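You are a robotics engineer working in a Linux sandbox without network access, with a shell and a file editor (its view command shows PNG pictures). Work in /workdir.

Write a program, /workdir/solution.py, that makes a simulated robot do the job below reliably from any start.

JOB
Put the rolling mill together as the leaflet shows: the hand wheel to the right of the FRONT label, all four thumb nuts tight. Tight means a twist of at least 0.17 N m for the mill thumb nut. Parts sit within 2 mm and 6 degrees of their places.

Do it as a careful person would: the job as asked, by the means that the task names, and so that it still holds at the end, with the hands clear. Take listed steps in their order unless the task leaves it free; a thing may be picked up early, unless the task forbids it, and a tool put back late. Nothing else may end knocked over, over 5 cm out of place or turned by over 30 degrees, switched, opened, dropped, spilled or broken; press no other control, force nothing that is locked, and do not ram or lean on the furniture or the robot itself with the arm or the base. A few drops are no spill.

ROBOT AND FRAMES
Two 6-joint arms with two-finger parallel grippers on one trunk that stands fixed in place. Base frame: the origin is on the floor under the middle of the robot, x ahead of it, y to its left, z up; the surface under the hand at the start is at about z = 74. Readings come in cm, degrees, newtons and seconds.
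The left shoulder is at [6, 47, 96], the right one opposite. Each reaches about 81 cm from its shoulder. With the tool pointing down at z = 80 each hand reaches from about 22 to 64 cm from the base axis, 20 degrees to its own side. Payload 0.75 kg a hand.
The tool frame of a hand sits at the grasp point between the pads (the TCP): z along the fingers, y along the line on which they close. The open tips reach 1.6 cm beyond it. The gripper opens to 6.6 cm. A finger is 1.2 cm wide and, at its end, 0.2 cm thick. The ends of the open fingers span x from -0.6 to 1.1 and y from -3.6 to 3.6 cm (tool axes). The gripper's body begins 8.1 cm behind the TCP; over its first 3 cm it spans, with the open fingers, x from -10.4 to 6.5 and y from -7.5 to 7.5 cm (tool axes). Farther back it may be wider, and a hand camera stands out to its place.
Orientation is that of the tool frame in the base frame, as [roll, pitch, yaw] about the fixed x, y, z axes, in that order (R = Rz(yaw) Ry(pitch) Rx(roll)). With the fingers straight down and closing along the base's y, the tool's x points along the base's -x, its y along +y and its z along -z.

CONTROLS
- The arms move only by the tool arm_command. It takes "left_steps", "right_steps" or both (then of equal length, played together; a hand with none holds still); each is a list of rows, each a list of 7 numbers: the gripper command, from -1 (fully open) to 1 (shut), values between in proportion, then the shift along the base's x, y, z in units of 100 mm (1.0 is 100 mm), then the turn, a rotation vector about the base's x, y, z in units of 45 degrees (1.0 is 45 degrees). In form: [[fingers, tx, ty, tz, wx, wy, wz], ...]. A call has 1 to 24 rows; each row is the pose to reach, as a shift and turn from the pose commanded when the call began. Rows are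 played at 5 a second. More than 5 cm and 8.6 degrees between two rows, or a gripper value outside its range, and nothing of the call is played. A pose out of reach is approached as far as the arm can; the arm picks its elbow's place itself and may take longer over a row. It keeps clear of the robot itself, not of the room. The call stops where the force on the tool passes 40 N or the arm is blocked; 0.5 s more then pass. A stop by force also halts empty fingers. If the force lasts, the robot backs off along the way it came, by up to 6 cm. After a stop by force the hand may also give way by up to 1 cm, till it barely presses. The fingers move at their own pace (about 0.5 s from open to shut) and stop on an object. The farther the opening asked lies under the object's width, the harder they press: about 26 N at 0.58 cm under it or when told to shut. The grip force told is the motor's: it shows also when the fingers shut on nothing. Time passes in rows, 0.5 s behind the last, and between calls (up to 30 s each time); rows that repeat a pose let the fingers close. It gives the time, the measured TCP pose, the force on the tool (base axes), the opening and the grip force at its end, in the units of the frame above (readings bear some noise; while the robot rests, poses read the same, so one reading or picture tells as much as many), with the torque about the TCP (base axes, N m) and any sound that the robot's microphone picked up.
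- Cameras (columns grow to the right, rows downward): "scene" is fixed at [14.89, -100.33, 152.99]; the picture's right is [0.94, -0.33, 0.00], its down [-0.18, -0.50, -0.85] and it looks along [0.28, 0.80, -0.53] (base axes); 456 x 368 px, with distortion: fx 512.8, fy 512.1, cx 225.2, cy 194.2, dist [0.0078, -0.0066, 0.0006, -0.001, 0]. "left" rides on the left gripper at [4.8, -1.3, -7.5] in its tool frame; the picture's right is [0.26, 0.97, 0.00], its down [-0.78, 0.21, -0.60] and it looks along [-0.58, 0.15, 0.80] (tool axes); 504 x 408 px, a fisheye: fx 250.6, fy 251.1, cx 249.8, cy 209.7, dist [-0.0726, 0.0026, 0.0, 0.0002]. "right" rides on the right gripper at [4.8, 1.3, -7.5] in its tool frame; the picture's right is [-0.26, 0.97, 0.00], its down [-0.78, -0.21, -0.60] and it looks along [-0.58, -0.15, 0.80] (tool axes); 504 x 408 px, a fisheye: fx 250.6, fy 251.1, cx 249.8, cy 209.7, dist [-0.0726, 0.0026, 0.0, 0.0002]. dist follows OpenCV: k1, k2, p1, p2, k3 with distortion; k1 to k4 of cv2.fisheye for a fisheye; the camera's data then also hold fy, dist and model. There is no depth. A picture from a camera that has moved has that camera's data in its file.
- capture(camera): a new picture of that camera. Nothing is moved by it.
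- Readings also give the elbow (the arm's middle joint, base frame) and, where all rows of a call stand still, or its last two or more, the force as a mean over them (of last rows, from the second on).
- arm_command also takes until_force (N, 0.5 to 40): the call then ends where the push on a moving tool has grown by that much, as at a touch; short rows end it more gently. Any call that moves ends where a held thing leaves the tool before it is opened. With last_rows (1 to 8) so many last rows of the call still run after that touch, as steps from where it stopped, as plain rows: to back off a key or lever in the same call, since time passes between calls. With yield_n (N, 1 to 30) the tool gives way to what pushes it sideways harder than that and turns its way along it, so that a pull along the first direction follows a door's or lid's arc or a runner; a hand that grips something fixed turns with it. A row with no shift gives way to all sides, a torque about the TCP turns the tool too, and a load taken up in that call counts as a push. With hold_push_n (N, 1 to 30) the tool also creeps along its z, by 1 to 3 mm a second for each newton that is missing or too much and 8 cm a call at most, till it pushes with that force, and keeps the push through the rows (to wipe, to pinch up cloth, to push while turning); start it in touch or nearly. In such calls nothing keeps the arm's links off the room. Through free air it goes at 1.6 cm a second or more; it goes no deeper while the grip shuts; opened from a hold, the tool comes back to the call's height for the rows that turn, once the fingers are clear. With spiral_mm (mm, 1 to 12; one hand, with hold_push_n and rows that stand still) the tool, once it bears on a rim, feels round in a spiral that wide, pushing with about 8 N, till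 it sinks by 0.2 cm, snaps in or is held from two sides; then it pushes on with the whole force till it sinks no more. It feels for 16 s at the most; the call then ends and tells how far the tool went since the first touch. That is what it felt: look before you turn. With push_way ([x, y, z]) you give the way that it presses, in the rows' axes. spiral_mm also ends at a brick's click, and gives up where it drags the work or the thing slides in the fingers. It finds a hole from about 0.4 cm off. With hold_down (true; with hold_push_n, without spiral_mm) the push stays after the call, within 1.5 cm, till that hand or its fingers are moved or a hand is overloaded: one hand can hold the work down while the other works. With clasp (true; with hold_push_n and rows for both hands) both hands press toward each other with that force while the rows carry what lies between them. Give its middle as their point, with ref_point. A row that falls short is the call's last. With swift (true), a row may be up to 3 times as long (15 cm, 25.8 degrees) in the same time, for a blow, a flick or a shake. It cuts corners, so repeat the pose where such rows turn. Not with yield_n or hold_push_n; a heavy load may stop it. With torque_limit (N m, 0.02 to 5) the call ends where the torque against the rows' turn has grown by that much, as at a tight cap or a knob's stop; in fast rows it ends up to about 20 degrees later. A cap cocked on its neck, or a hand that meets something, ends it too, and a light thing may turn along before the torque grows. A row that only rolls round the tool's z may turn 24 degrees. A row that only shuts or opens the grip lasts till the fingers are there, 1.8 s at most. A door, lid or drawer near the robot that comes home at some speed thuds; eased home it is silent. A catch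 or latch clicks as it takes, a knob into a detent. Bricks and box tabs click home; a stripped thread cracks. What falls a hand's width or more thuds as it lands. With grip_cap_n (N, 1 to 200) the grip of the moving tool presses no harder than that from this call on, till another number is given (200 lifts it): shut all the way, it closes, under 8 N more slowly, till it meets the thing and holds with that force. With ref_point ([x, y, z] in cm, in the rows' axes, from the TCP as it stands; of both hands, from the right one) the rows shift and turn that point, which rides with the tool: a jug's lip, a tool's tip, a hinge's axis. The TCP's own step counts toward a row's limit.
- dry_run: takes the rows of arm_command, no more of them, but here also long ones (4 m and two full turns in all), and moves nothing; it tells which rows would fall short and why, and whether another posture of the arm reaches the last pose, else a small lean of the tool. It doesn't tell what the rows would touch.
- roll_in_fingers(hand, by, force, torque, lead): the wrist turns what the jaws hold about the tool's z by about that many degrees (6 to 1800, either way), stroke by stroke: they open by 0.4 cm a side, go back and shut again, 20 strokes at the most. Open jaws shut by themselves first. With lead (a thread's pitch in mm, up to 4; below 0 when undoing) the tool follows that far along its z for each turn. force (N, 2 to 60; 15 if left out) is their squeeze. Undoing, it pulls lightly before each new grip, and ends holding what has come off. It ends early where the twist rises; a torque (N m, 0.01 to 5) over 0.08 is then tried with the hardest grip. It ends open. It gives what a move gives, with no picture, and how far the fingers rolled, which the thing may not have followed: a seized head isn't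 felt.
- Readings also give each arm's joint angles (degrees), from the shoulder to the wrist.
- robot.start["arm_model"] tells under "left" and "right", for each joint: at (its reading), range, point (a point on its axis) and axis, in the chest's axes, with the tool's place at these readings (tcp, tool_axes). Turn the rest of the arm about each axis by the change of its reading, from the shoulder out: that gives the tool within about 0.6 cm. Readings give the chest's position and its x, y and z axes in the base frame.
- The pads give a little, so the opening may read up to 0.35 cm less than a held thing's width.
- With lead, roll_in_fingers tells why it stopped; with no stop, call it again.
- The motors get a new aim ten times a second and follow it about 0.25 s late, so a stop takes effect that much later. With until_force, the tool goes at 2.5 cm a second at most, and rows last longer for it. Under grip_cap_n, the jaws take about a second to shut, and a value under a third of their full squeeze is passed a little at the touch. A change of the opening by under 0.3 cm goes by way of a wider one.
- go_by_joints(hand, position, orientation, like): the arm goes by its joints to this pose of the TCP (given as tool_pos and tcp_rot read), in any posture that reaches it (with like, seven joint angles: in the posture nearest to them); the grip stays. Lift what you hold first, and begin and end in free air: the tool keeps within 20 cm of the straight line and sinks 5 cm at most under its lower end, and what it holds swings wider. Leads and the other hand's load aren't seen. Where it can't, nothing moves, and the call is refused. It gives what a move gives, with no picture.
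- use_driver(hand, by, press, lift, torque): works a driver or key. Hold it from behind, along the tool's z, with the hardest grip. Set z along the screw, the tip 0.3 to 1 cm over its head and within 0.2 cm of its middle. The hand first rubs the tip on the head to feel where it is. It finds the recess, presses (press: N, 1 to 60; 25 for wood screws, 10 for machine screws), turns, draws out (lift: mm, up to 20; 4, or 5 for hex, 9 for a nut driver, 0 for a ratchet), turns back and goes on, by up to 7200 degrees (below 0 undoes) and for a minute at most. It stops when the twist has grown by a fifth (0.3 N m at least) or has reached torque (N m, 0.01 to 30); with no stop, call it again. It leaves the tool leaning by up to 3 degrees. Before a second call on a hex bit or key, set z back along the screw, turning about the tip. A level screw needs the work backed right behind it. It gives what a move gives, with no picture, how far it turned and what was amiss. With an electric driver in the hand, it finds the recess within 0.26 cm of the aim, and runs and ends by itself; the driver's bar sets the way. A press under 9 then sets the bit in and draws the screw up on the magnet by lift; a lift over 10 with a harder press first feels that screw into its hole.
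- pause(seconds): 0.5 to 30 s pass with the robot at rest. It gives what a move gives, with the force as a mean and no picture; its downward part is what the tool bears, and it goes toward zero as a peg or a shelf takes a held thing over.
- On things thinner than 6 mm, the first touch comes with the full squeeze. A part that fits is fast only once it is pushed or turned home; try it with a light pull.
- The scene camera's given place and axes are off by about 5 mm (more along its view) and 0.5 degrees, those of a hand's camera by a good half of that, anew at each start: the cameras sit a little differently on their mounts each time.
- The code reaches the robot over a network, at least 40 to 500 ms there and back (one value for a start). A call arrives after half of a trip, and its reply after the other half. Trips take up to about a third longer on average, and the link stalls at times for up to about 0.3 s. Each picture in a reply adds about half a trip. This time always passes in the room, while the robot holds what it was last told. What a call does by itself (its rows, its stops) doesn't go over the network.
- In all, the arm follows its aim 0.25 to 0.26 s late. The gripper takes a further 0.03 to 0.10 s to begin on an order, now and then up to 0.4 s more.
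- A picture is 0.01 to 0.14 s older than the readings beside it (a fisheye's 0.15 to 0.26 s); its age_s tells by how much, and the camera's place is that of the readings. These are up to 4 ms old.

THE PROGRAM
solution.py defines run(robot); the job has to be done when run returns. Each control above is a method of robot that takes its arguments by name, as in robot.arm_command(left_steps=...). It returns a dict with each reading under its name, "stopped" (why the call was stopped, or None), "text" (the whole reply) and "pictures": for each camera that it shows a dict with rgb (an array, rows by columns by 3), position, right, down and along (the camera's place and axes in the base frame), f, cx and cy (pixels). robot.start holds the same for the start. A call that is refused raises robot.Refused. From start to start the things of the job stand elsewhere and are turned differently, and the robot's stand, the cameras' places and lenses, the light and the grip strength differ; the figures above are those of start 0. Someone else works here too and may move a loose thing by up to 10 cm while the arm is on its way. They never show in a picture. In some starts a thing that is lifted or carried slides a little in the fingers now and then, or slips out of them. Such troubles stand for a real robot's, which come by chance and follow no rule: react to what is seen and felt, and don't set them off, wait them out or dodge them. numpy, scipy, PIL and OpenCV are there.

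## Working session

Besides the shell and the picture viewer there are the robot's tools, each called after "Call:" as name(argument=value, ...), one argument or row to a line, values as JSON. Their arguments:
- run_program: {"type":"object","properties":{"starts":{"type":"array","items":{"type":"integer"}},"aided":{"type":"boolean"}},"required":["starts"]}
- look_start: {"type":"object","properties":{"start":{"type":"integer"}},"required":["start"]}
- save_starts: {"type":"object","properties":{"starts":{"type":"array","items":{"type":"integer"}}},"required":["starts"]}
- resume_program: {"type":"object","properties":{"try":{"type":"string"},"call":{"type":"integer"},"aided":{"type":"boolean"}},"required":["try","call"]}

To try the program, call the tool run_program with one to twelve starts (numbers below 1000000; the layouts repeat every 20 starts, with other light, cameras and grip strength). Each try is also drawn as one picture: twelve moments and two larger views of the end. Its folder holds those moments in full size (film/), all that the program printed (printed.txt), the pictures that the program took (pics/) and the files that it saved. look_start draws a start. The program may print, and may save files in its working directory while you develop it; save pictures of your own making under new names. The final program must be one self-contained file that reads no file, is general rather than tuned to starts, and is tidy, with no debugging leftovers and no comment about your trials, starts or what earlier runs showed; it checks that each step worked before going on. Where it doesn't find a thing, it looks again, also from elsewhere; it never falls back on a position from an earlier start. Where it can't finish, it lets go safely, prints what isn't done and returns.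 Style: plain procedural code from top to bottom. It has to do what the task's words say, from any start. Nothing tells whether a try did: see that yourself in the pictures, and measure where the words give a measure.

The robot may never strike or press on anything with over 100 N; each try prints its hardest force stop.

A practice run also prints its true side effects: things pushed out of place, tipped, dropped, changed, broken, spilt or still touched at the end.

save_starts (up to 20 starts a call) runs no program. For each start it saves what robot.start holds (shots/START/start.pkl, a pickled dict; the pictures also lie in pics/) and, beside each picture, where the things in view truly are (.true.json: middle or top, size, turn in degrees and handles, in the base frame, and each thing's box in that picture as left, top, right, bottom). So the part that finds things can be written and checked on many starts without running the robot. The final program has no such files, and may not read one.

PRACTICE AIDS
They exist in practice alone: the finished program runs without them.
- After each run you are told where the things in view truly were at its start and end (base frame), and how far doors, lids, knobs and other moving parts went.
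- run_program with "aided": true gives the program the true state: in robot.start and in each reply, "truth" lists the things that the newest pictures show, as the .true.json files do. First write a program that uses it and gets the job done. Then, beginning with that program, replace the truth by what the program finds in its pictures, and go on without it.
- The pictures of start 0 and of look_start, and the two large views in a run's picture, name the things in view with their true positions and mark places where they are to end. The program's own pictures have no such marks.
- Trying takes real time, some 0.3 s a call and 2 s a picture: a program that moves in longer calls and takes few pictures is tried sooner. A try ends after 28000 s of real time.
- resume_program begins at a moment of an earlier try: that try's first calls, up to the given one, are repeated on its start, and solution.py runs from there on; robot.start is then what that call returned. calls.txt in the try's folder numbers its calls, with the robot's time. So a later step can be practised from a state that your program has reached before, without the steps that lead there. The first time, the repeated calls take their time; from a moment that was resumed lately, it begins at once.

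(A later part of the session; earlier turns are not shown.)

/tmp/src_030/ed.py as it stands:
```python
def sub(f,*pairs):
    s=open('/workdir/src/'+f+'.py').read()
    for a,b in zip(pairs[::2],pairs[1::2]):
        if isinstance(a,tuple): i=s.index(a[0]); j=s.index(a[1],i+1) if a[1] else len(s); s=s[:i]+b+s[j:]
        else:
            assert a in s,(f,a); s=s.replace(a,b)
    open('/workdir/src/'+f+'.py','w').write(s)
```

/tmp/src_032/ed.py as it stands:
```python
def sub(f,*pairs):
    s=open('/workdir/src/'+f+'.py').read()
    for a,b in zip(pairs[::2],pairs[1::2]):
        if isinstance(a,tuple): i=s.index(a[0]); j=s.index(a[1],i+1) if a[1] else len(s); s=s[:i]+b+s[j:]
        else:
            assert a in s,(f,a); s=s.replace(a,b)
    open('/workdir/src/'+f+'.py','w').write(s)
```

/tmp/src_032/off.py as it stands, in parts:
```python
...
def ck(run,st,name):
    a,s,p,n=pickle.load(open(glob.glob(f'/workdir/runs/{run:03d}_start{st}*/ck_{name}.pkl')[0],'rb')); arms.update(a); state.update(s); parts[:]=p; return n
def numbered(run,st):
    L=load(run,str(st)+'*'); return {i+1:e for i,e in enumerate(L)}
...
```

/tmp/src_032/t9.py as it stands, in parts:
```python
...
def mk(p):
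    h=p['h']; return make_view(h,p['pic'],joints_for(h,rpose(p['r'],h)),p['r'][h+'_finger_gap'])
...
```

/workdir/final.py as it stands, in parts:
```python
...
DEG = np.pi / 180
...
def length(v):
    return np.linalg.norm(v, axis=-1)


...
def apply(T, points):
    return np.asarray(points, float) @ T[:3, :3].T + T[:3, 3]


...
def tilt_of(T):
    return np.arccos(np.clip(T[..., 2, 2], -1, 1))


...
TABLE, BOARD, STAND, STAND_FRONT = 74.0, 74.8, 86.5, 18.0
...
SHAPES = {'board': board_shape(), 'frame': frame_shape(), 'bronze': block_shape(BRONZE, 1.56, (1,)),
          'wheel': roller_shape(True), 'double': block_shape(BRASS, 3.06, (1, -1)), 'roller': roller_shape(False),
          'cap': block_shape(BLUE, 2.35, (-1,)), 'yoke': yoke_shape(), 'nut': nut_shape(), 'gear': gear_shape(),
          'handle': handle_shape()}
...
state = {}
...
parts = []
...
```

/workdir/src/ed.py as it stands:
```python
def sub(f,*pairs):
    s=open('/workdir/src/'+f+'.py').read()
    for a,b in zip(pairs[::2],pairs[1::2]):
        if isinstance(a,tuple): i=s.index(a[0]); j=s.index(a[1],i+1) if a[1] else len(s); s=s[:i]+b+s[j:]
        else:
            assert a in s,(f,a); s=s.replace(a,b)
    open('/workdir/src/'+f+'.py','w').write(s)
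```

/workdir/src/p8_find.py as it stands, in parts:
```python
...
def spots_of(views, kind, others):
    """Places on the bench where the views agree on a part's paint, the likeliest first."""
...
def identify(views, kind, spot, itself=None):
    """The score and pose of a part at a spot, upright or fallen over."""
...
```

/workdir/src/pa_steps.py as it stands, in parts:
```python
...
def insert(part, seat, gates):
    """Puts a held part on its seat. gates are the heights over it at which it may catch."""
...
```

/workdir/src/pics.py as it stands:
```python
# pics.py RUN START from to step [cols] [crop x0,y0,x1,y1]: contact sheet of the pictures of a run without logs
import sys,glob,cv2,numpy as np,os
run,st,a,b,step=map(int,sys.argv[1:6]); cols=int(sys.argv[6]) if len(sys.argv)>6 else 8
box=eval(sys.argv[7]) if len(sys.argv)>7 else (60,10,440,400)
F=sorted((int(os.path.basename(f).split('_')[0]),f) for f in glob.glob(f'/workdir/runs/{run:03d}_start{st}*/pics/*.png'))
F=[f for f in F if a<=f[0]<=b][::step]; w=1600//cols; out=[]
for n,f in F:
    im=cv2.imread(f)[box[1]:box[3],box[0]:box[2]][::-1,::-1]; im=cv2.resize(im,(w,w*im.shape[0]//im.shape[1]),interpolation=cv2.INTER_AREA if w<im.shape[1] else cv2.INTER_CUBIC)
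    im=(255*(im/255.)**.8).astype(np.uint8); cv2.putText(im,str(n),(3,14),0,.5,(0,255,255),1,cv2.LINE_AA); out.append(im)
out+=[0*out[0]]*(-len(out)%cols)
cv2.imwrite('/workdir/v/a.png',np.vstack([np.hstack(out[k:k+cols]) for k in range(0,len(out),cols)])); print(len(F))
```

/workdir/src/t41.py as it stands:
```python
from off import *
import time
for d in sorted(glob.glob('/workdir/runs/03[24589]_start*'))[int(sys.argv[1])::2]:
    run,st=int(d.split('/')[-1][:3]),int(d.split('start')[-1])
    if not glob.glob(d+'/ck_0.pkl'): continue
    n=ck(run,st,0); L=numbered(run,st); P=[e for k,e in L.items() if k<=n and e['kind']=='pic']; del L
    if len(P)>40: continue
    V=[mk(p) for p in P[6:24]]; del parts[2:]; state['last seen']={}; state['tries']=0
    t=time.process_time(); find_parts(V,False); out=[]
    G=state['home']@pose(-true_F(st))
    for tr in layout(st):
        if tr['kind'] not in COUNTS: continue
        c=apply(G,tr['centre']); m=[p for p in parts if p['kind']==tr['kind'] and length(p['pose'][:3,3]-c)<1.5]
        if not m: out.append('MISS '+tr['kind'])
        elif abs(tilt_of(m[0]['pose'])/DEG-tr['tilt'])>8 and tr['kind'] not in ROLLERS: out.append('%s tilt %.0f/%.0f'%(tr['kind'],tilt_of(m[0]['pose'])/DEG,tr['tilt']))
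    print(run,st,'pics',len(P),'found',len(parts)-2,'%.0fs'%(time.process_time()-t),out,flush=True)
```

```bash
cd /workdir/src; export OMP_NUM_THREADS=1 OPENBLAS_NUM_THREADS=1; cat > /tmp/e.py <<'E'
import sys; sys.path.insert(0,'/workdir/src')
from ed import sub
sub('p8_find', "radius = 3.5 if kind == 'roller' else", "radius = 3.5 if kind in ('roller', 'handle') else", "(0.26 if kind == 'handle' else 0.33)", "(0.29 if kind == 'handle' else 0.33)")
E
python3 /tmp/e.py; cat > t47.py <<'E'
from off import *
for run,st,K,spot in ((42,215,(1018,1031,1087,1175),(47.57,-11.14,76.3)),(42,209,(1104,1147,1172,1199,1242,1266),(43.25,-16.96,76.3))):
    ck(run,st,20); L=numbered(run,st); parts[:]=[p for p in parts if p['kind']!='handle']; state['last seen']={'handle':0}
    for k in K:
        ks=[j for j in range(k-4,k+1) if L[j]['kind']=='pic'][-2:]; V=[mk(L[j]) for j in ks]
        if k in (1031,1087,1175): V=V[-1:]
        s=min(spots_of(V,'handle',[]),key=lambda s:length(s-spot))
        print(st,k,len(V),s,[(round(sc,2),round(tilt_of(T)/DEG),T[2,3].round(1)) for sc,T in (identify(V,'handle',p) for p in (s,np.array(spot)))])
E
(python3 t47.py > /tmp/a0 2>&1; python3 t41.py 0 >> /tmp/a0 2>&1 & python3 t41.py 1 > /tmp/a1 2>&1; wait); cat /tmp/a0 /tmp/a1 | sed 's/np.float64//g'
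```

```text
215 1018 2 [ 48.4 -10.4  78. ] [((0.43), 106, (76.3)), ((0.42), 106, (76.3))]
215 1031 1 [ 48. -10.  78.] [((0.32), 9, (74.6)), ((0.43), 107, (76.3))]
215 1087 1 [ 48.4 -10.4  78. ] [((0.32), 11, (74.2)), ((0.39), 107, (76.3))]
215 1175 1 [ 47.6 -10.4  78. ] [((0.24), 113, (76.3)), ((0.34), 107, (76.3))]
209 1104 2 [ 44.  -16.8  78. ] [((0.33), 107, (76.4)), ((0.33), 107, (76.4))]
209 1147 2 [ 44.4 -17.2  78. ] [((0.31), 106, (76.3)), ((0.31), 106, (76.3))]
209 1172 2 [ 44.4 -17.2  78. ] [((0.32), 106, (76.3)), ((0.32), 106, (76.3))]
209 1199 2 [ 44.  -16.8  78. ] [((0.24), 106, (75.6)), ((0.24), 106, (75.6))]
209 1242 2 [ 43.6 -16.   78. ] [((0.26), 102, (75.4)), ((0.24), 105, (75.5))]
209 1266 2 [ 43.6 -16.4  78. ] [((0.26), 104, (75.5)), ((0.34), 106, (76.3))]
find wheel False 0.53 [59.61 30.2  77.64 -0.57 -2.44  0.88]
find yoke False 0.53 [ 65.57 -20.61  76.61   7.59  -3.71  55.82]
find handle False 0.55 [ 53.45 -14.82  77.11   0.34   0.64  87.19]
find gear False 0.37 [ 44.84 -26.26  74.7    0.11   0.26   3.37]
find gear False 0.29 [ 37.79 -16.18  75.51   0.37  -9.29  17.66]
find gear False 0.05 [ 78.71 -23.89  76.31   7.47 -23.18   0.94]
find gear False 0.12 [ 69.    27.44  75.67 -12.21   2.35  11.95]
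find gear False 0.05 [ 66.71 -40.42  75.94   1.34 -11.82  11.69]
find gear False 0.05 [ 65.81 -29.14  76.65  -1.79 -16.89   5.05]
find cap False 0.65 [48.98 -0.11 76.02 -0.31  0.51 16.73]
find cap False 0.48 [60.91 43.81 75.22  0.43 -2.37 39.41]
find bronze False 0.39 [72.28 24.17 75.04 15.84 16.18 99.59]
find bronze False 0.46 [44.86 43.18 74.88  0.22 -0.81 74.96]
find nut False 0.19 [37.93 -0.31 75.28  1.91 19.37 -1.36]
find nut False 0.2 [37.02 29.08 75.21  4.81  3.78  1.25]
find nut False 0.69 [44.45  8.99 75.3  -6.16 -6.97  0.31]
find nut False 0.6 [44.51  3.09 75.29 -3.35 -2.98  1.43]
find nut False 0.64 [43.21 -4.89 75.32 12.9  -4.38 -6.64]
find nut False 0.61 [43.91 16.24 75.47  1.68 -4.2   1.42]
find double False 0.39 [ 37.2    0.4   75.39   1.3   -0.46 166.53]
find double False 0.52 [36.92 29.47 75.8  -1.28  1.31 93.75]
find roller False 0.31 [66.1  30.15 77.55  0.52 12.2   0.8 ]
find roller False 0.34 [66.22 30.21 77.43  0.2  24.06  0.68]
32 142 pics 27 found 15 9s ['MISS gear']
find wheel False 0.52 [55.61 24.33 77.44 -1.17  4.86  0.23]
find yoke False 0.66 [ 61.39 -13.38  77.27  -0.06  -0.32  42.88]
find handle False 0.46 [ 32.98   1.09  76.21  -0.43  -0.78 118.17]
find gear False 0.41 [ 43.42 -25.19  75.68  -0.6    0.03  -0.46]
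find gear False 0.41 [ 54.89 -31.2   75.    -0.84   1.24  -0.87]
find cap False 0.63 [ 38.72 -13.52  76.09  -1.96  -1.22 159.03]
find cap False 0.53 [47.21 40.5  75.41 -1.   -2.49 91.  ]
find bronze False 0.6 [ 44.6   29.58  75.23   0.54   0.23 175.53]
find bronze False 0.5 [35.68 18.14 75.65  1.03 -0.23 56.  ]
find nut False 0.23 [57.33 34.24 76.6  -0.64 -4.06  0.66]
find nut False 0.18 [40.5  41.7  75.56 -7.22 10.91 -0.85]
find nut False 0.71 [40.23  3.39 75.26 -2.91 -1.6  -2.12]
find nut False 0.7 [40.25 -2.36 75.28  5.2  -1.86 -1.24]
find nut False 0.62 [40.22  9.24 75.55  0.6  -3.61 -0.82]
find nut False 0.66 [40.27 -8.26 75.28  0.13 -4.15  0.38]
find double False 0.46 [ 56.95  34.89  76.03 -12.54  12.36  89.71]
find double False 0.44 [ 39.62  42.68  75.81   0.53  -0.87 107.09]
find roller False 0.49 [62.96 24.28 77.81 -0.78 12.31 -0.78]
32 148 pics 25 found 16 7s []
find wheel False 0.47 [ 56.49  22.86  77.3   -1.4  -11.6   -0.69]
find yoke False 0.68 [ 62.53 -14.77  77.22   0.16  -0.33  51.57]
find handle False 0.43 [ 33.41 -19.27  76.96   0.32 -12.72  -1.33]
find gear False 0.38 [ 43.16 -29.54  75.37  11.29  -0.9    0.15]
find gear False 0.39 [ 51.43 -30.11  75.31  10.88  -0.15   9.74]
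find cap False 0.57 [ 37.95  13.32  76.05   0.9   -2.16 167.2 ]
find cap False 0.43 [ 45.07  -6.22  76.13  11.85  -4.16 118.97]
find bronze False 0.46 [45.8  35.66 75.32  2.9  -4.05 24.71]
find bronze False 0.37 [ 36.76  31.73  75.98   4.91   2.   122.32]
find nut False 0.19 [33.75  2.07 75.28  0.09 -5.19 -0.94]
find nut False 0.18 [ 55.83  33.35  74.35 -11.86  -8.65  -1.  ]
find nut False 0.47 [ 42.78   3.49  75.32 -12.04  -6.26   3.91]
find nut False 0.52 [40.51 -3.67 75.23  2.39 -3.03  0.24]
find nut False 0.56 [40.85  7.91 75.41 -5.3  -4.45  3.91]
find nut False 0.5 [40.66 -9.41 75.49  2.77 -3.87 -0.26]
find double False 0.49 [ 33.87   3.06  75.96 -18.22 -10.48  56.65]
find double False 0.4 [ 56.41  33.24  76.07 -11.37  14.3  136.35]
find roller False 0.41 [63.77 22.84 77.68  0.22 -0.76 -2.13]
32 153 pics 25 found 16 7s []
find wheel False 0.39 [ 49.5   24.15  77.35  -1.6  -23.29   0.62]
find yoke False 0.66 [ 58.64 -11.55  76.44  -0.07   0.21   0.47]
find handle False 0.47 [ 27.01 -20.44  76.55  -0.51   0.64 108.18]
find gear False 0.45 [ 50.53 -26.99  75.85  -0.42   0.76   9.75]
find gear False 0.47 [ 40.02 -32.07  75.11  -1.94   0.31  -4.58]
find cap False 0.65 [37.82 12.16 75.96 -0.28 -0.74 42.34]
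find cap False 0.53 [ 27.54  21.02  75.47  -2.37 -11.9   28.41]
find bronze False 0.54 [ 27.07  -2.42  74.67   1.72   2.04 118.2 ]
find bronze False 0.3 [ 30.24  39.62  75.12   5.34 -12.06  31.29]
find bronze False 0.09 [ 31.89 -46.65  75.08   1.88   4.96 150.48]
find bronze False 0.09 [ 25.03 -42.76  75.18   0.48   5.71 150.49]
find bronze False 0.09 [ 23.1  -16.43  75.18   5.68   6.19  91.06]
find bronze False 0.09 [22.97 16.7  74.65  7.38  2.37 89.9 ]
find nut False 0.19 [35.86 29.19 76.57 10.04 -9.17 -0.65]
find nut False 0.58 [33.34 -4.17 75.35 -0.17  1.36 -0.94]
find nut False 0.14 [43.97 36.49 75.07 10.09  4.26  0.02]
find nut False 0.62 [34.04  3.14 75.42  0.01 -0.47  2.07]
find nut False 0.55 [34.12 -8.45 75.55  2.5   0.18 -1.69]
find nut False 0.63 [32.92 13.14 75.34  0.48 -2.53 -1.09]
find double False 0.55 [36.07 29.35 76.22  0.1   0.41 44.42]
find double False 0.48 [ 44.49  36.23  75.07  25.36 113.19 113.59]
find roller False 0.48 [56.81 24.01 77.53 -1.63 -2.13 -0.36]
34 158 pics 27 found 15 10s ['MISS bronze']
find wheel False 0.5 [55.56 23.89 77.67 -0.87 11.28 -0.29]
find yoke False 0.64 [ 59.88 -24.82  76.92   2.67 -15.14 159.48]
find handle False 0.51 [ 39.82 -19.25  77.24  -0.19   0.46  89.32]
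find gear False 0.38 [ 47.58 -23.41  75.73   1.23  -0.27  13.35]
find gear False 0.41 [48.66 -9.69 75.76 -0.12  0.54 -0.77]
find cap False 0.58 [44.31 10.05 75.97 -1.57 -0.21 66.62]
find cap False 0.53 [68.69 14.2  75.57 -1.9  16.21  7.75]
find bronze False 0.54 [71.55 25.14 74.71 -1.87 -1.35 69.95]
find bronze False 0.52 [41.55 34.58 75.35 -8.24  9.05 66.72]
find nut False 0.17 [31.44 28.36 75.03  9.74  5.66  2.31]
find nut False 0.17 [ 47.19  17.51  75.8  -11.86   5.47  -2.24]
find nut False 0.63 [40.    3.12 75.32 -0.47 -1.46  1.57]
find nut False 0.61 [40.01 -2.66 75.28  2.64 -1.78  0.68]
find nut False 0.62 [40.13  8.84 75.47 -0.04 -1.47 -2.87]
find nut False 0.16 [ 76.88 -21.21  75.6   -1.93   1.65   0.48]
find nut False 0.53 [40.01 -8.56 75.5   2.51 -3.82 -0.09]
find double False 0.5 [ 32.16  28.09  75.69  -0.55   0.34 117.31]
find double False 0.5 [ 47.51  17.3   76.26   3.5   -2.23 114.33]
find roller False 0.46 [62.83 23.93 77.76  0.64 11.97 -0.87]
34 175 pics 25 found 16 7s []
find wheel False 0.35 [50.87 24.11 76.37 -2.49  2.09 -1.02]
find yoke False 0.68 [ 54.47 -17.44  77.24  -0.3   -0.13  -0.25]
find handle False 0.5 [ 30.59 -25.83  77.35  -0.11   0.38  62.82]
find gear False 0.4 [ 43.02 -32.75  75.13  -0.81   1.13  18.06]
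find gear False 0.37 [27.84 -4.68 75.29 -0.83 -9.79  2.81]
find cap False 0.53 [ 53.09  34.4   75.66 -21.3   -4.85  24.46]
find cap False 0.57 [61.05 -6.16 75.82 -1.97 -1.5  47.66]
find bronze False 0.47 [27.13 23.87 74.7   0.31  3.36 12.45]
find bronze False 0.55 [56.93 13.56 75.7  -3.82 -0.42 95.99]
find nut False 0.21 [ 28.32  12.06  75.68 -17.81  -5.83   1.29]
find nut False 0.6 [33.91  4.64 75.39 -1.11 -0.26 -2.76]
find nut False 0.21 [51.41 -8.43 74.89  2.78  1.89 -0.12]
find nut False 0.55 [34.89 -2.74 75.39  2.91  1.9  -0.48]
find nut False 0.65 [ 34.04 -12.88  75.56  -0.01  -1.54  -0.  ]
find nut False 0.58 [34.78 14.19 75.51  0.26 -2.85  3.68]
find double False 0.49 [ 28.99  11.86  76.1  -19.01   0.67 118.16]
find double False 0.46 [50.25 -8.85 76.45  2.14 -1.02 11.58]
find roller False 0.45 [57.89 23.65 77.96 -1.49 17.5  -0.98]
34 177 pics 25 found 16 10s ['MISS wheel']
find wheel False 0.48 [55.46 24.23 77.55 -1.58 -7.72  0.66]
find yoke False 0.38 [ 62.5  -21.13  77.21   0.29   0.   104.6 ]
find handle False 0.33 [ 50.38 -22.39  77.28   0.51  -0.43 134.83]
find gear False 0.14 [70.8  25.91 75.92 12.33 -1.66 11.05]
find gear False 0.12 [ 64.16  25.62  76.08 -13.98 -10.57  15.71]
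find gear False 0.19 [34.46 -3.64 75.67 10.9  -4.75 11.86]
find gear False 0.12 [45.71 18.29 76.16 15.44 -2.31 -0.48]
find gear False 0.24 [ 32.85 -17.15  75.47   2.57  -6.64   2.62]
find cap False 0.66 [45.96 17.72 75.92  0.49 -1.07 84.78]
find cap False 0.53 [ 70.64  25.69  75.12  -2.86  -4.23 134.63]
find bronze False 0.52 [46.17 32.63 75.58  2.15  1.38 35.25]
find bronze False 0.09 [ 34.78 -45.13  74.71  -3.08  -1.06 150.47]
find bronze False 0.56 [ 41.17  23.47  75.64   0.77  -1.22 148.74]
find nut False 0.2 [ 59.47  35.81  75.65 -10.16  10.18   0.98]
find nut False 0.19 [34.13 21.47 75.78 -4.62  7.54  2.81]
find nut False 0.67 [40.12  3.32 75.53 -2.58 -2.71  1.11]
find nut False 0.59 [40.19 -2.45 75.5   3.79 -1.21 -3.75]
find nut False 0.22 [ 78.27 -22.88  75.79 -11.03  -9.33  -1.09]
find nut False 0.69 [40.15  9.09 75.49 -1.23 -5.69  0.07]
find nut False 0.07 [ 28.31 -43.7   75.44   0.48 -15.19  -0.15]
find nut False 0.29 [ 40.67 -11.04  75.5   -1.75  -3.36   0.44]
find double False 0.57 [ 59.83  35.08  75.87   6.82  27.71 151.5 ]
find double False 0.46 [ 33.71  22.23  76.04 -26.49   5.11 157.41]
find roller False 0.52 [62.75 24.27 77.84 -1.11 11.82 -0.63]
35 166 pics 35 found 13 10s ['MISS gear', 'MISS gear', 'MISS nut']
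find wheel False 0.5 [ 55.01  25.04  77.41  -1.06 -13.71   1.19]
find yoke False 0.7 [ 59.59 -16.11  77.3   -0.41  -0.36   0.82]
find handle False 0.54 [ 35.42 -20.99  77.27  -0.45   0.22  56.82]
find gear False 0.49 [ 48.29 -17.68  75.8   -0.15   0.76  11.08]
find gear False 0.41 [ 54.51 -31.25  75.13  -1.27   0.4    5.03]
find cap False 0.55 [56.6  42.49 74.99 -0.29 -0.31 87.05]
find cap False 0.59 [37.13 41.57 75.2   2.63  0.77 44.1 ]
find bronze False 0.52 [ 55.01  35.4   75.01 -21.94  -3.13  16.65]
find bronze False 0.56 [63.81 12.91 75.49 -0.77 -1.08 57.29]
find nut False 0.2 [ 67.58  21.67  75.25 -14.73  -0.53   0.46]
find nut False 0.17 [40.97 11.69 75.42  0.17  1.92 -0.42]
find nut False 0.56 [39.85  3.94 75.43 -0.12 -0.38  1.51]
find nut False 0.62 [39.94 -1.85 75.42  6.43 -3.7   2.66]
find nut False 0.43 [40.97 16.4  75.48  4.74  0.92  0.01]
find nut False 0.47 [41.89 -7.83 75.21  1.64 -8.62  3.68]
find double False 0.36 [68.49 21.64 75.69 -0.82 13.33  6.63]
find double False 0.47 [40.92 11.18 76.29 -0.94  0.99 84.85]
find roller False 0.47 [62.21 25.16 77.6  -1.2  -6.17 -0.12]
35 169 pics 25 found 16 7s []
find wheel False 0.47 [50.53 28.8  77.62 -0.19 12.98  0.19]
find yoke False 0.74 [ 47.76 -22.97  76.53   5.93  -3.85  10.6 ]
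find handle False 0.58 [ 34.1  -17.91  77.36  -0.38   0.47  52.76]
find gear False 0.41 [27.55 -4.2  75.36  0.1  -8.95 -1.86]
find gear False 0.37 [ 29.6   10.62  75.61  -0.03 -16.76   4.42]
find cap False 0.66 [ 54.59  -4.03  76.06  -0.61  -0.65 149.51]
find cap False 0.55 [ 30.37  39.47  75.43 -17.16  -4.69  28.76]
find bronze False 0.47 [63.5  32.78 75.08 17.95 17.03 85.59]
find bronze False 0.48 [30.25 32.1  75.56  1.86 -0.51 43.23]
find nut False 0.2 [ 57.17  38.94  75.41 -10.6    4.35  -0.08]
find nut False 0.21 [27.06 25.8  76.04 13.55  5.51  1.97]
find nut False 0.59 [35.02 -3.75 75.53  2.64  1.27 -0.67]
find nut False 0.55 [35.22  7.73 75.5  -3.63 -6.69 -0.2 ]
find nut False 0.45 [35.1   1.99 75.48 -2.58 -0.73 -0.95]
find nut False 0.54 [35.   16.57 75.47  3.26 -1.02 -0.6 ]
find double False 0.41 [ 56.32  39.36  75.93 -19.59  -4.49  17.08]
find double False 0.45 [27.04 25.54 75.94 -1.07  9.12 91.84]
find roller False 0.45 [57.89 28.58 77.78 -0.37  5.72 -0.42]
35 184 pics 25 found 16 10s []
find wheel False 0.48 [55.09 23.54 77.54 -1.68 -3.26  0.1 ]
find yoke False 0.64 [ 64.84 -19.14  76.54   8.47   8.82  79.54]
find handle False 0.48 [32.27 -4.58 76.38 -0.05  0.01 95.96]
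find gear False 0.51 [ 42.25 -15.95  75.81  -0.6    0.82   0.28]
find gear False 0.38 [ 51.09 -28.8   75.5   12.99  -1.69  17.59]
find cap False 0.6 [ 46.59  14.81  76.04  -1.28  -2.39 118.01]
find cap False 0.55 [ 72.24  26.89  75.11  -2.69  -5.59 143.3 ]
find bronze False 0.51 [ 51.28  34.58  74.87  -0.37  -0.57 164.1 ]
find bronze False 0.45 [34.78 28.56 75.69  0.21  2.04 97.78]
find nut False 0.23 [58.38 36.23 75.97 -0.84 19.16  0.34]
find nut False 0.18 [40.84 28.45 75.17 13.71  1.07 -2.86]
find nut False 0.58 [39.64 20.3  75.46  3.76  1.44  0.26]
find nut False 0.6 [39.56  2.77 75.46 -1.21 -0.56  0.38]
find nut False 0.69 [39.64 -2.11 75.45  4.55 -0.52 -2.56]
find nut False 0.69 [39.54 -8.89 75.48 -0.58 -2.89 -0.57]
find double False 0.52 [ 59.48  36.16  75.56  -0.98  -0.47 175.46]
find double False 0.58 [40.01 27.84 76.51  1.1  -0.38 30.31]
find roller False 0.51 [62.33 23.59 77.89 -0.77 15.43 -1.5 ]
38 200 pics 25 found 16 10s []
find wheel False 0.4 [ 55.45  23.92  77.54  -1.28 -15.06   0.71]
find yoke False 0.72 [ 62.88 -13.52  77.22  10.46   9.3   94.87]
find handle False 0.56 [ 46.72 -22.51  77.22  -0.09  -0.22  94.82]
find gear False 0.46 [ 50.08 -32.76  75.12  -0.22   0.22   0.89]
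find gear False 0.47 [ 33.61 -14.06  75.56   0.49 -11.64  -3.05]
find cap False 0.57 [ 35.32  -1.77  75.92   0.39  -0.04 107.  ]
find cap False 0.48 [68.58 20.29 75.58 22.04 13.43 61.41]
find bronze False 0.53 [ 42.96  37.74  74.82   0.48  -0.84 144.44]
find bronze False 0.42 [44.8  18.77 75.7   0.75  0.7  89.49]
find nut False 0.22 [ 35.14  23.76  75.75 -11.18   7.79  -2.07]
find nut False 0.2 [50.25 40.95 74.98 -8.24  0.08 -1.42]
find nut False 0.57 [39.93 -2.56 75.34 10.02 -3.49  1.29]
find nut False 0.66 [39.4   5.01 75.45 -2.87 -1.1  -1.48]
find nut False 0.71 [40.01 -8.55 75.43 -0.64 -2.67 -0.87]
find nut False 0.61 [38.18 14.04 75.52  2.39 -4.78  0.91]
find double False 0.5 [ 34.48  24.35  76.05 -26.27   3.43 163.04]
find double False 0.51 [50.57 41.69 75.59  0.27 -1.44 66.37]
find roller False 0.51 [62.72 23.95 77.82 -1.02  2.47 -0.71]
38 203 pics 25 found 16 7s []
find wheel False 0.49 [50.56 29.04 77.68 -0.3   8.94  0.09]
find yoke False 0.67 [ 55.93 -22.02  76.61   8.58  -2.02  31.51]
find handle False 0.52 [ 31.41 -16.16  77.37  -0.52  -0.23  24.94]
find gear False 0.42 [61.93 -6.7  75.75 -0.48  0.05  2.36]
find gear False 0.35 [ 34.12 -25.65  75.08  -0.12  -0.18  17.17]
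find cap False 0.59 [61.73  9.86 75.98 -1.25 -1.71 64.52]
find cap False 0.55 [ 28.1    7.74  75.34 -16.03  -9.16  67.1 ]
find bronze False 0.5 [30.91 31.39 75.66  2.03 -1.44 52.94]
find bronze False 0.48 [43.95 22.23 75.53  1.57  2.1  14.14]
find nut False 0.15 [63.73 31.46 76.14 -1.6  13.4   1.46]
< truncated lines 246-416 >
...5 75.44 -0.35  0.34 -0.58]
find nut False 0.68 [39.45  4.85 75.44 -3.81 -0.62  4.69]
find nut False 0.55 [40.1  -8.63 75.5   1.88 -3.99 -1.96]
find nut False 0.67 [38.17 13.94 75.52  0.08 -6.88 -0.01]
find double False 0.47 [ 34.49  24.24  76.04 -25.71   3.   163.33]
find double False 0.46 [50.61 41.47 75.7  -2.51 -2.3  66.04]
find roller False 0.46 [62.77 23.83 77.83 -1.31  5.88 -0.7 ]
34 163 pics 25 found 16 7s []
find wheel False 0.51 [55.03 25.01 77.39 -1.14 -6.72  0.73]
find yoke False 0.7 [ 59.64 -16.1   77.27  -0.47  -0.47   0.77]
find handle False 0.54 [ 35.4  -20.96  77.25  -0.45   0.14  56.78]
find gear False 0.5 [ 48.29 -17.69  75.81   0.08   0.99  11.03]
find gear False 0.43 [ 54.6  -31.18  74.98  -0.83   0.97   5.07]
find cap False 0.56 [56.59 42.45 74.97 -0.28 -0.45 87.  ]
find cap False 0.58 [37.12 41.55 75.19  2.18  0.9  44.16]
find bronze False 0.52 [ 55.13  35.37  75.06 -21.97  -4.43  16.56]
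find bronze False 0.58 [63.91 12.84 75.42 -1.07 -1.02 57.03]
find nut False 0.19 [ 67.6   21.59  75.15 -14.41   1.41   0.11]
find nut False 0.19 [41.03 11.65 75.48 -3.62 -0.7  -0.79]
find nut False 0.55 [39.87  3.95 75.45 -0.44  0.56  0.41]
find nut False 0.63 [39.95 -1.83 75.42  4.62 -2.89  1.58]
find nut False 0.48 [41.   16.39 75.53  6.91 -0.36 -0.02]
find nut False 0.49 [41.87 -7.87 75.35  2.2  -8.17  1.29]
find double False 0.35 [68.6  21.59 75.61 -1.06 13.25  6.59]
find double False 0.46 [40.93 11.21 76.35 -1.3   1.32 84.71]
find roller False 0.46 [62.21 25.1  77.54 -0.56 -3.91 -0.56]
34 169 pics 25 found 16 6s []
find wheel False 0.5 [55.82 24.19 77.29 -1.54 -8.78  0.36]
find yoke False 0.41 [ 66.14 -17.2   76.37   2.04  10.28  14.66]
find handle False 0.46 [ 53.74 -30.09  75.99   0.39   0.35 128.85]
find gear False 0.33 [ 45.36 -19.85  75.78  -0.08   1.01  17.1 ]
find gear False 0.42 [ 34.11 -11.04  75.64  -1.57 -11.32  14.09]
find gear False 0.09 [ 63.    24.49  76.14  -7.09 -13.46  -2.87]
find gear False 0.11 [ 51.11  35.18  76.25   2.8  -15.64  14.95]
find gear False 0.01 [ 69.13 -40.52  76.29  13.31   1.83  12.  ]
find gear False 0.09 [ 45.97  18.75  75.62   6.41 -11.23   9.34]
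find cap False 0.59 [46.   19.52 75.91 -0.05 -0.54 49.18]
find cap False 0.45 [ 52.48  34.68  75.51 -17.69  -1.25  -1.79]
find bronze False 0.51 [65.53 14.72 75.5  -1.08 -2.51 58.76]
find bronze False 0.55 [ 35.41   6.28  75.66   1.98   2.26 147.12]
find nut False 0.2 [34.54 23.56 75.96 -0.98 15.07 -0.71]
find nut False 0.19 [32.81 13.19 74.73 -0.24  1.34 -2.17]
find nut False 0.4 [42.13 -1.9  75.39  7.1  -8.32 -0.54]
find nut False 0.64 [40.34  3.23 75.4  -5.43 -2.98 -0.21]
find nut False 0.44 [42.43  9.2  75.72  1.65 -8.52  0.42]
find nut False 0.65 [40.48 -8.35 75.47  2.26 -5.48  0.31]
find double False 0.44 [ 34.52  24.14  76.15 -21.05   9.67 137.35]
find double False 0.42 [32.26 13.05 75.68 -0.18 -0.06  9.88]
find roller False 0.47 [63.09 24.17 77.74 -1.27 -7.65 -1.56]
34 176 pics 27 found 15 8s ['MISS gear']
find wheel False 0.52 [49.92 38.78 77.7  -0.43 -1.83 -0.2 ]
find yoke False 0.69 [ 57.41  -5.55  77.12  13.52   7.41 125.58]
find handle False 0.57 [ 41.18 -16.04  76.49  -0.43   0.28   4.01]
find gear False 0.42 [ 29.92 -13.64  75.61  11.95  -0.58   5.06]
find gear False 0.49 [41.16 -3.61 75.89 -0.42  0.4   8.37]
find cap False 0.61 [36.27 39.71 76.11  3.14  0.82 45.33]
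find cap False 0.58 [64.35 36.42 75.04  0.56 -0.55 49.21]
find bronze False 0.63 [ 29.02  52.5   75.21   1.36  -3.36 101.65]
find bronze False 0.5 [ 57.86  24.93  75.49   1.3   -0.99 113.34]
find nut False 0.2 [ 65.17  28.83  75.6    0.92 -18.18  -0.47]
find nut False 0.19 [ 42.19  42.42  75.74 -10.43  20.06   3.28]
find nut False 0.66 [35.52  2.56 75.57 -1.32 -0.3   3.27]
find nut False 0.71 [33.6  11.37 75.36 -0.97 -0.81 -0.88]
find nut False 0.58 [35.64 19.55 75.39  2.92  1.33  0.3 ]
find nut False 0.54 [34.47 23.65 75.37 -2.65  3.39 -2.01]
find double False 0.54 [65.23 29.28 75.3  -0.89 -0.79 72.55]
find double False 0.56 [41.88 41.59 76.37  0.6   0.18 40.3 ]
find roller False 0.51 [57.29 38.58 77.78 -0.71 -7.37 -1.08]
34 179 pics 25 found 16 8s []
find wheel False 0.52 [55.58 24.25 77.65 -1.1   2.61  0.19]
find yoke False 0.67 [ 61.34 -13.52  77.29  -0.11  -0.29  42.58]
find handle False 0.49 [ 33.     0.99  76.28  -1.02   0.22 118.15]
find gear False 0.48 [ 43.44 -25.23  75.83  -0.35  -0.13  -0.26]
find gear False 0.43 [ 54.8  -31.22  75.06  -0.9    1.62  -0.98]
find cap False 0.64 [ 38.71 -13.55  76.08  -1.6   -0.55 159.08]
find cap False 0.6 [47.26 40.43 75.18 -2.5  -2.79 90.9 ]
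find bronze False 0.6 [ 44.49  29.65  75.55   0.87   0.18 175.34]
find bronze False 0.5 [35.7  18.05 75.51  0.59 -0.16 55.82]
find nut False 0.22 [56.94 34.3  75.33  5.12 -4.78 -2.35]
find nut False 0.2 [40.1  42.24 75.01 -4.77  6.05 -3.21]
find nut False 0.7 [40.26 -2.47 75.39  3.52 -2.08 -4.17]
find nut False 0.66 [40.26  3.33 75.36 -1.14 -1.31  2.94]
find nut False 0.62 [40.24  9.07 75.41 -1.29 -5.46 -4.91]
find nut False 0.67 [ 40.33  -8.31  75.57   1.07 -10.79  -0.66]
find double False 0.32 [ 57.02  34.84  76.23 -18.78  20.12  87.17]
find double False 0.54 [ 39.74  42.66  75.6    1.2   -0.76 107.23]
find roller False 0.51 [62.89 24.23 77.83 -1.4  10.17 -0.61]
35 168 pics 27 found 15 9s ['MISS double']
find wheel False 0.49 [55.11 23.52 77.57 -1.11  8.53 -0.31]
find yoke False 0.6 [ 64.86 -19.05  76.54   8.56   8.72  79.4 ]
find handle False 0.51 [32.23 -4.53 76.4  -0.28 -0.61 95.94]
find gear False 0.5 [ 42.16 -15.93  75.75  -1.42   0.84   0.04]
find gear False 0.41 [ 51.1  -28.8   75.51  12.33  -1.69  17.53]
find cap False 0.61 [ 46.54  14.82  76.09  -0.77  -1.57 118.33]
find cap False 0.57 [ 72.27  26.86  75.09  -2.41  -5.67 142.97]
find bronze False 0.48 [ 51.28  34.64  74.85  -1.86  -2.34 164.08]
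find bronze False 0.48 [34.7  28.57 75.71 -0.44  2.42 97.92]
find nut False 0.23 [58.69 35.99 74.56  4.66  1.45  0.62]
find nut False 0.2 [40.74 28.53 75.09  4.95  5.88  2.86]
find nut False 0.71 [39.46  2.82 75.36 -3.45 -1.82 -0.2 ]
find nut False 0.56 [39.53 -2.07 75.37  1.43 -1.7  -0.46]
find nut False 0.52 [39.62 20.38 75.48  5.71  2.18 -1.44]
find nut False 0.66 [39.42 -8.78 75.45 -1.65 -3.77  0.21]
find double False 0.48 [ 59.36  36.17  75.64  -1.48  -0.9  175.43]
find double False 0.59 [39.89 27.83 76.51  0.23 -0.09 30.19]
find roller False 0.51 [62.34 23.53 77.81 -1.28  0.5  -1.51]
35 180 pics 25 found 16 7s []
find wheel False 0.41 [50.67 28.96 77.66 -0.71 -2.37  0.3 ]
find yoke False 0.46 [ 56.24 -22.01  76.57   8.5   -2.23  31.86]
find handle False 0.52 [ 31.55 -16.04  77.33  -0.76   0.27  24.42]
find gear False 0.43 [61.97 -6.68 75.9  -0.03 -0.48  2.27]
find gear False 0.35 [ 34.18 -25.56  75.07   0.21   0.44  16.96]
find cap False 0.62 [61.97  9.85 76.03  0.88 -0.79 64.61]
find cap False 0.51 [ 28.52   7.81  75.59 -15.8   -9.78  67.61]
find bronze False 0.53 [31.07 31.36 75.63  3.58  0.83 53.26]
find bronze False 0.36 [44.41 22.34 75.47  2.23 -0.83 13.42]
find nut False 0.17 [64.96 31.26 75.88  2.82  0.31  0.42]
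find nut False 0.21 [ 28.88  17.74  75.46 -12.01  18.99   3.55]
find nut False 0.65 [35.24  8.18 75.47  0.26  0.98 -1.05]
find nut False 0.6 [35.66 23.75 75.49 -4.1  -0.65  4.22]
find nut False 0.47 [35.29 -3.68 75.17  0.83  0.82  0.38]
find nut False 0.51 [35.36  2.56 75.23  0.46  0.11 -1.63]
find double False 0.52 [63.95 31.99 75.78 18.89 15.51 75.27]
find double False 0.42 [ 28.6   17.09  76.33  -3.57 -11.7   35.19]
find roller False 0.51 [58.06 28.9  77.67 -0.43 -0.92  0.49]
35 185 pics 25 found 16 8s []
find wheel False 0.47 [55.57 24.36 77.54 -1.47 -9.86  0.77]
find yoke False 0.65 [ 58.81 -19.16  77.27  -0.21   0.02 109.75]
find handle False 0.5 [ 35.88 -28.11  77.02   1.24 -25.95 170.71]
find gear False 0.44 [44.43 17.96 75.7   0.52  1.3   4.84]
find gear False 0.44 [ 44.65 -29.8   75.05  -0.35  -0.59  -1.13]
find cap False 0.58 [ 51.52  34.44  75.66 -17.76  11.66 106.74]
find cap False 0.56 [ 37.64  15.11  75.96   0.1   -1.83 125.63]
find bronze False 0.5 [35.37 -3.25 75.62 -1.13  1.95 12.55]
find bronze False 0.51 [ 51.24  40.    74.84  -0.02  -2.01 113.84]
find nut False 0.19 [ 69.8   19.92  75.94  11.4  -14.85  -2.06]
find nut False 0.23 [33.7   6.76 74.66 -3.42  8.18  0.49]
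find nut False 0.68 [40.14  3.33 75.48 -4.58 -4.    0.52]
find nut False 0.65 [40.24 -2.4  75.53  4.8  -0.95  0.95]
find nut False 0.66 [40.24  9.21 75.54 -1.66 -5.58 -0.85]
find nut False 0.58 [39.17 -8.44 75.56  2.27 -7.82  0.63]
find double False 0.36 [70.28 18.53 75.09 62.08 75.32 78.69]
find double False 0.41 [ 33.03   7.11  76.1   -1.67 -11.01  -5.06]
find roller False 0.48 [62.83 24.42 77.85 -1.   12.92 -0.23]
38 201 pics 27 found 16 8s []
find wheel False 0.51 [55.32 24.08 77.6  -1.33 11.07  0.4 ]
find yoke False 0.68 [ 62.34 -21.23  77.25  -0.27   0.11 104.73]
find handle False 0.6 [ 50.25 -22.48  77.28  -0.     0.24 134.85]
find gear False 0.42 [ 32.66 -17.27  75.46  -0.98  -8.78   2.85]
find gear False 0.36 [ 34.57  -3.99  75.77  -0.07 -16.95  -0.61]
find cap False 0.67 [45.66 17.51 76.05 -0.71 -1.56 84.84]
find cap False 0.51 [ 70.49  25.54  75.18  -3.76  -4.34 134.5 ]
find bronze False 0.51 [46.03 32.56 75.57  2.07 -2.38 35.33]
find bronze False 0.53 [ 41.02  23.37  75.72  -0.62  -1.02 148.32]
find nut False 0.21 [60.18 34.17 75.07 -3.53 -9.21  1.54]
find nut False 0.21 [34.56 22.67 75.6  19.45 -3.9   0.5 ]
find nut False 0.67 [39.84  3.12 75.47 -3.68 -2.41  0.93]
find nut False 0.69 [39.96 -2.62 75.58  2.25 -0.76  0.1 ]
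find nut False 0.68 [39.84  9.   75.47  1.58 -3.66 -4.98]
find nut False 0.55 [ 40.41 -11.05  75.41   1.24  -6.25   7.41]
find double False 0.54 [ 59.67  34.95  75.94   6.8   27.13 151.41]
find double False 0.54 [ 33.66  22.15  76.04 -25.6    4.96 157.  ]
find roller False 0.47 [62.59 24.08 77.85 -1.27 15.86 -0.83]
38 206 pics 25 found 16 8s []
find wheel False 0.5 [55.67 24.12 77.55 -1.65 -1.75  0.58]
find yoke False 0.67 [ 64.82 -23.97  76.84   0.5  -13.87 177.81]
find handle False 0.59 [ 37.05 -24.49  77.31   0.18   0.11 170.42]
find gear False 0.49 [ 51.27 -24.26  75.87  -0.64   0.06  -0.97]
find gear False 0.46 [ 51.18 -11.68  75.81  -0.51   0.75  -2.18]
find cap False 0.56 [ 63.91  38.94  75.2    0.36  -1.86 116.63]
find cap False 0.58 [ 47.77  40.81  75.22   1.49  -0.46 137.52]
find bronze False 0.54 [63.81  8.44 75.47 -0.9  -0.35 73.24]
find bronze False 0.55 [39.8  25.11 75.76 -0.93  3.31 55.32]
find nut False 0.18 [ 35.33 -10.39  75.24  12.28  -6.31   0.63]
find nut False 0.2 [44.36 14.23 74.86  6.53 -9.22 -0.58]
find nut False 0.71 [40.31  3.19 75.42 -3.52 -2.37  3.13]
find nut False 0.73 [40.31 -2.57 75.4   2.64 -1.28 -0.4 ]
find nut False 0.64 [42.19  8.4  75.39 -0.39 -5.76 -1.44]
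find nut False 0.64 [ 41.75 -11.31  75.44   0.1   -5.64   1.01]
find double False 0.61 [ 35.43 -10.25  76.43   0.93  -0.25  79.84]
find double False 0.55 [44.56 14.06 76.35  0.72 -0.64 20.38]
find roller False 0.52 [62.92 24.12 77.81 -1.26  8.19 -0.8 ]
39 207 pics 25 found 16 7s []
find wheel False 0.5 [55.03 25.16 77.62 -0.84 -5.39  0.67]
find yoke False 0.55 [ 59.84 -15.9   77.25   0.11  -0.04   0.48]
find handle False 0.53 [ 35.52 -20.95  77.33  -0.38   0.09  56.71]
find gear False 0.32 [ 48.27 -17.57  75.5    0.31  -0.25  10.5 ]
find gear False 0.41 [ 54.78 -31.18  74.83  -0.    -0.21   5.07]
find gear False 0.11 [ 63.68  22.62  75.75   0.3  -11.02   2.41]
find gear False 0.1 [ 55.65  42.01  76.57   0.78 -16.81  15.9 ]
find gear False 0.11 [35.67 41.97 75.26 -6.53 -7.03  2.94]
find gear False 0.07 [ 61.26 -29.6   76.84   5.41  -7.1   15.11]
find cap False 0.54 [56.68 42.55 74.98 -0.6  -0.5  87.2 ]
find cap False 0.59 [37.13 41.55 75.12  3.06  0.62 44.48]
find bronze False 0.54 [ 55.2   35.42  74.94 -21.34  -2.6   16.49]
find bronze False 0.56 [63.96 12.93 75.38 -1.35 -1.09 57.09]
find nut False 0.19 [ 67.75  21.67  75.12 -16.8   -0.36   1.14]
find nut False 0.18 [ 41.24  11.43  75.14 -16.54 -10.78   0.38]
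find nut False 0.57 [39.97 -1.9  75.33  5.19 -2.22  0.17]
find nut False 0.61 [39.99  3.87 75.44 -7.73 -4.08  0.67]
find nut False 0.61 [41.2  16.41 75.44  4.86 -6.38  3.19]
find nut False 0.63 [41.93 -7.7  75.28  6.79 -6.63  0.04]
find double False 0.35 [68.63 21.68 75.54 -0.04 13.63  7.14]
find double False 0.49 [41.1  11.26 76.36 -0.7  -0.56 85.35]
find roller False 0.48 [62.29 25.29 77.66 -0.9   3.46  0.3 ]
39 209 pics 27 found 15 8s ['MISS gear']
find wheel False 0.35 [ 50.1   23.56  77.24  -2.11 -18.    -0.37]
find yoke False 0.73 [ 48.13 -28.79  76.41   8.21  -1.05  14.9 ]
find handle False 0.47 [ 59.38 -25.09  77.2    0.15   0.49 113.71]
find gear False 0.42 [ 60.76 -16.25  75.74  -0.59  -0.19  -2.18]
find gear False 0.25 [ 26.98 -15.85  75.47  -0.12  -5.93  10.45]
find gear False 0.11 [76.1  22.57 77.16 -3.68 10.85  5.53]
find gear False 0.1 [58.28 24.47 74.91  1.94 -5.2  16.34]
find gear False 0.14 [72.57 10.98 76.52 10.85 -9.43 -1.2 ]
find gear False 0.1 [ 75.05 -10.02  75.74 -13.39 -13.52   3.25]
find cap False 0.64 [ 34.81  27.14  75.93   2.19  -0.14 128.69]
find cap False 0.58 [ 50.25  34.5   75.54 -18.44  -3.78  30.72]
find bronze False 0.51 [ 28.63  19.4   75.25 -32.57 -24.97  69.8 ]
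find bronze False 0.42 [34.15 16.71 75.54  8.75 -9.69 66.  ]
find nut False 0.23 [ 27.82   3.05  75.4  -17.42  10.24  -1.37]
find nut False 0.19 [58.55  5.54 75.27  9.53 -2.44 -3.91]
find nut False 0.65 [35.64 -3.81 75.41  4.41  0.3   1.21]
find nut False 0.58 [34.49  2.75 75.38 -2.59  1.26 -2.97]
find nut False 0.57 [35.96 11.08 75.24 -0.97 -5.13 -0.97]
find nut False 0.63 [ 35.38 -12.3   75.51  -0.74  -4.05  -1.32]
find double False 0.44 [ 27.44   3.81  75.52   2.19   1.99 114.19]
find double False 0.39 [58.83  6.51 76.22 -0.49  0.12 73.47]
find roller False 0.46 [57.35 23.62 77.66 -1.47 -8.19 -0.61]
39 211 pics 27 found 15 7s ['MISS gear']
find wheel False 0.47 [ 56.42  22.9   77.59  -1.29 -13.12  -0.53]
find yoke False 0.67 [ 62.63 -14.84  77.23  -0.03  -0.46  51.55]
find handle False 0.47 [ 33.51 -19.21  76.89   0.18 -12.67  -1.39]
find gear False 0.41 [ 43.19 -29.62  75.51  11.42   0.1    0.02]
find gear False 0.42 [ 51.39 -30.23  75.49  10.71  -0.03   9.57]
find cap False 0.63 [ 38.16  13.15  75.96  -2.24  -2.08 167.27]
find cap False 0.61 [ 45.25  -6.22  76.1    1.82   2.19 118.02]
find bronze False 0.42 [ 36.71  31.61  75.73   6.19   1.38 122.26]
find bronze False 0.49 [45.86 35.74 74.88  2.8  -0.75 24.74]
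find nut False 0.24 [ 33.93   3.88  75.82 -11.59   8.98  -1.54]
find nut False 0.16 [56.14 33.34 74.81  5.43 -9.18 -2.5 ]
find nut False 0.53 [40.64 -3.5  75.42  3.27 -0.34 -3.75]
find nut False 0.51 [ 42.81   3.46  75.5  -13.64  -5.34 -12.44]
find nut False 0.64 [40.69 -9.41 75.45  0.71 -4.69  6.16]
find nut False 0.58 [40.95  7.93 75.46 -1.24 -8.17 -2.76]
find double False 0.53 [ 33.92   3.07  76.01 -19.1  -10.79  56.15]
find double False 0.5 [ 56.27  33.2   76.17 -10.85  14.78 136.75]
find roller False 0.51 [63.79 22.78 77.87  0.47  5.46 -1.25]
39 213 pics 25 found 16 8s []
```

```bash
cd /workdir/src; export OMP_NUM_THREADS=1 OPENBLAS_NUM_THREADS=1; cat > /tmp/e.py <<'E'
import sys; sys.path.insert(0,'/workdir/src')
from ed import sub
sub('p8_find', "        if fallen_score > score + 0.04:\n", "        if fallen_score > score + 0.04 or apply(T, SHAPES[kind]['corners'])[:, 2].min() < TABLE - 1.5:\n")
E
python3 /tmp/e.py; sed -i 's/^import time$/import time\nnote=lambda *a:0\nimport dev; dev.note=note/' t41.py
grep -n "go_by_joints" ../runs/043_start222/calls.txt | awk '{printf "%s@%s ", $1, $2}' | sed 's/[0-9]*://g'; echo; grep -v "arm_command$\|capture$\|go_by_joints$" ../runs/043_start222/calls.txt | head -8 | cut -c1-200; python3 pics.py 43 222 56 330 1 12
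```

```text
1@0.8 2@1.7 73@141.9 121@232.9 131@259.0 136@271.3 139@283.0 228@479.2 233@488.9 236@491.8 243@502.6 246@510.1 258@523.8 362@680.8 517@903.6 527@926.6 576@1000.1 631@1099.0 680@1194.7 811@1385.0 905@1552.8 925@1585.4 937@1603.4 985@1703.2 996@1722.2 1041@1812.5 1052@1831.0 1095@1925.8 1109@1948.1 1115@1957.8 1145@2013.3 1152@2030.2 1173@2078.7 1179@2094.7 1279@2294.8 1289@2321.9 
43
```

View /workdir/v/a.png

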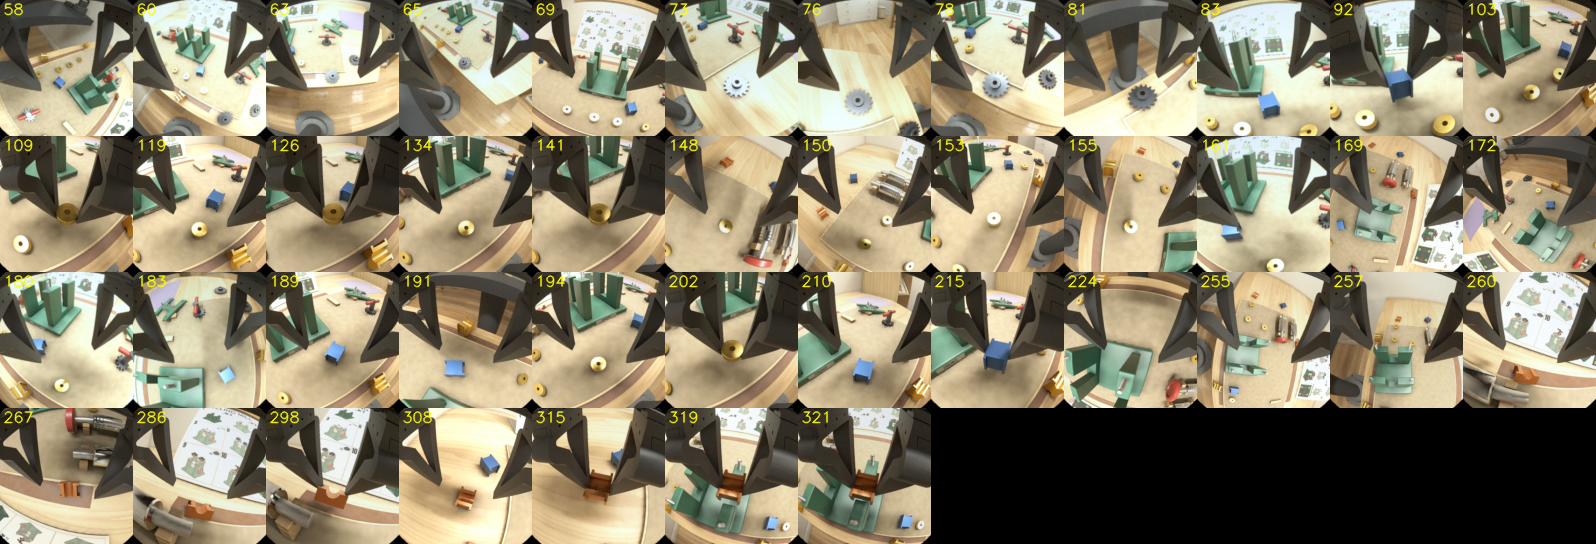

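```bash
cd /workdir/src; cat sol_full.py; cp sol_full.py ../solution.py; df -h /workdir | tail -1
```

```text
exec(open('/workdir/src/live.py').read())
whole=run
def run(robot):
  try: whole(Rec(robot))
  except Exception: note(traceback.format_exc())
  finally: save()
/dev/vda        252G   17G   65G  21% /
```

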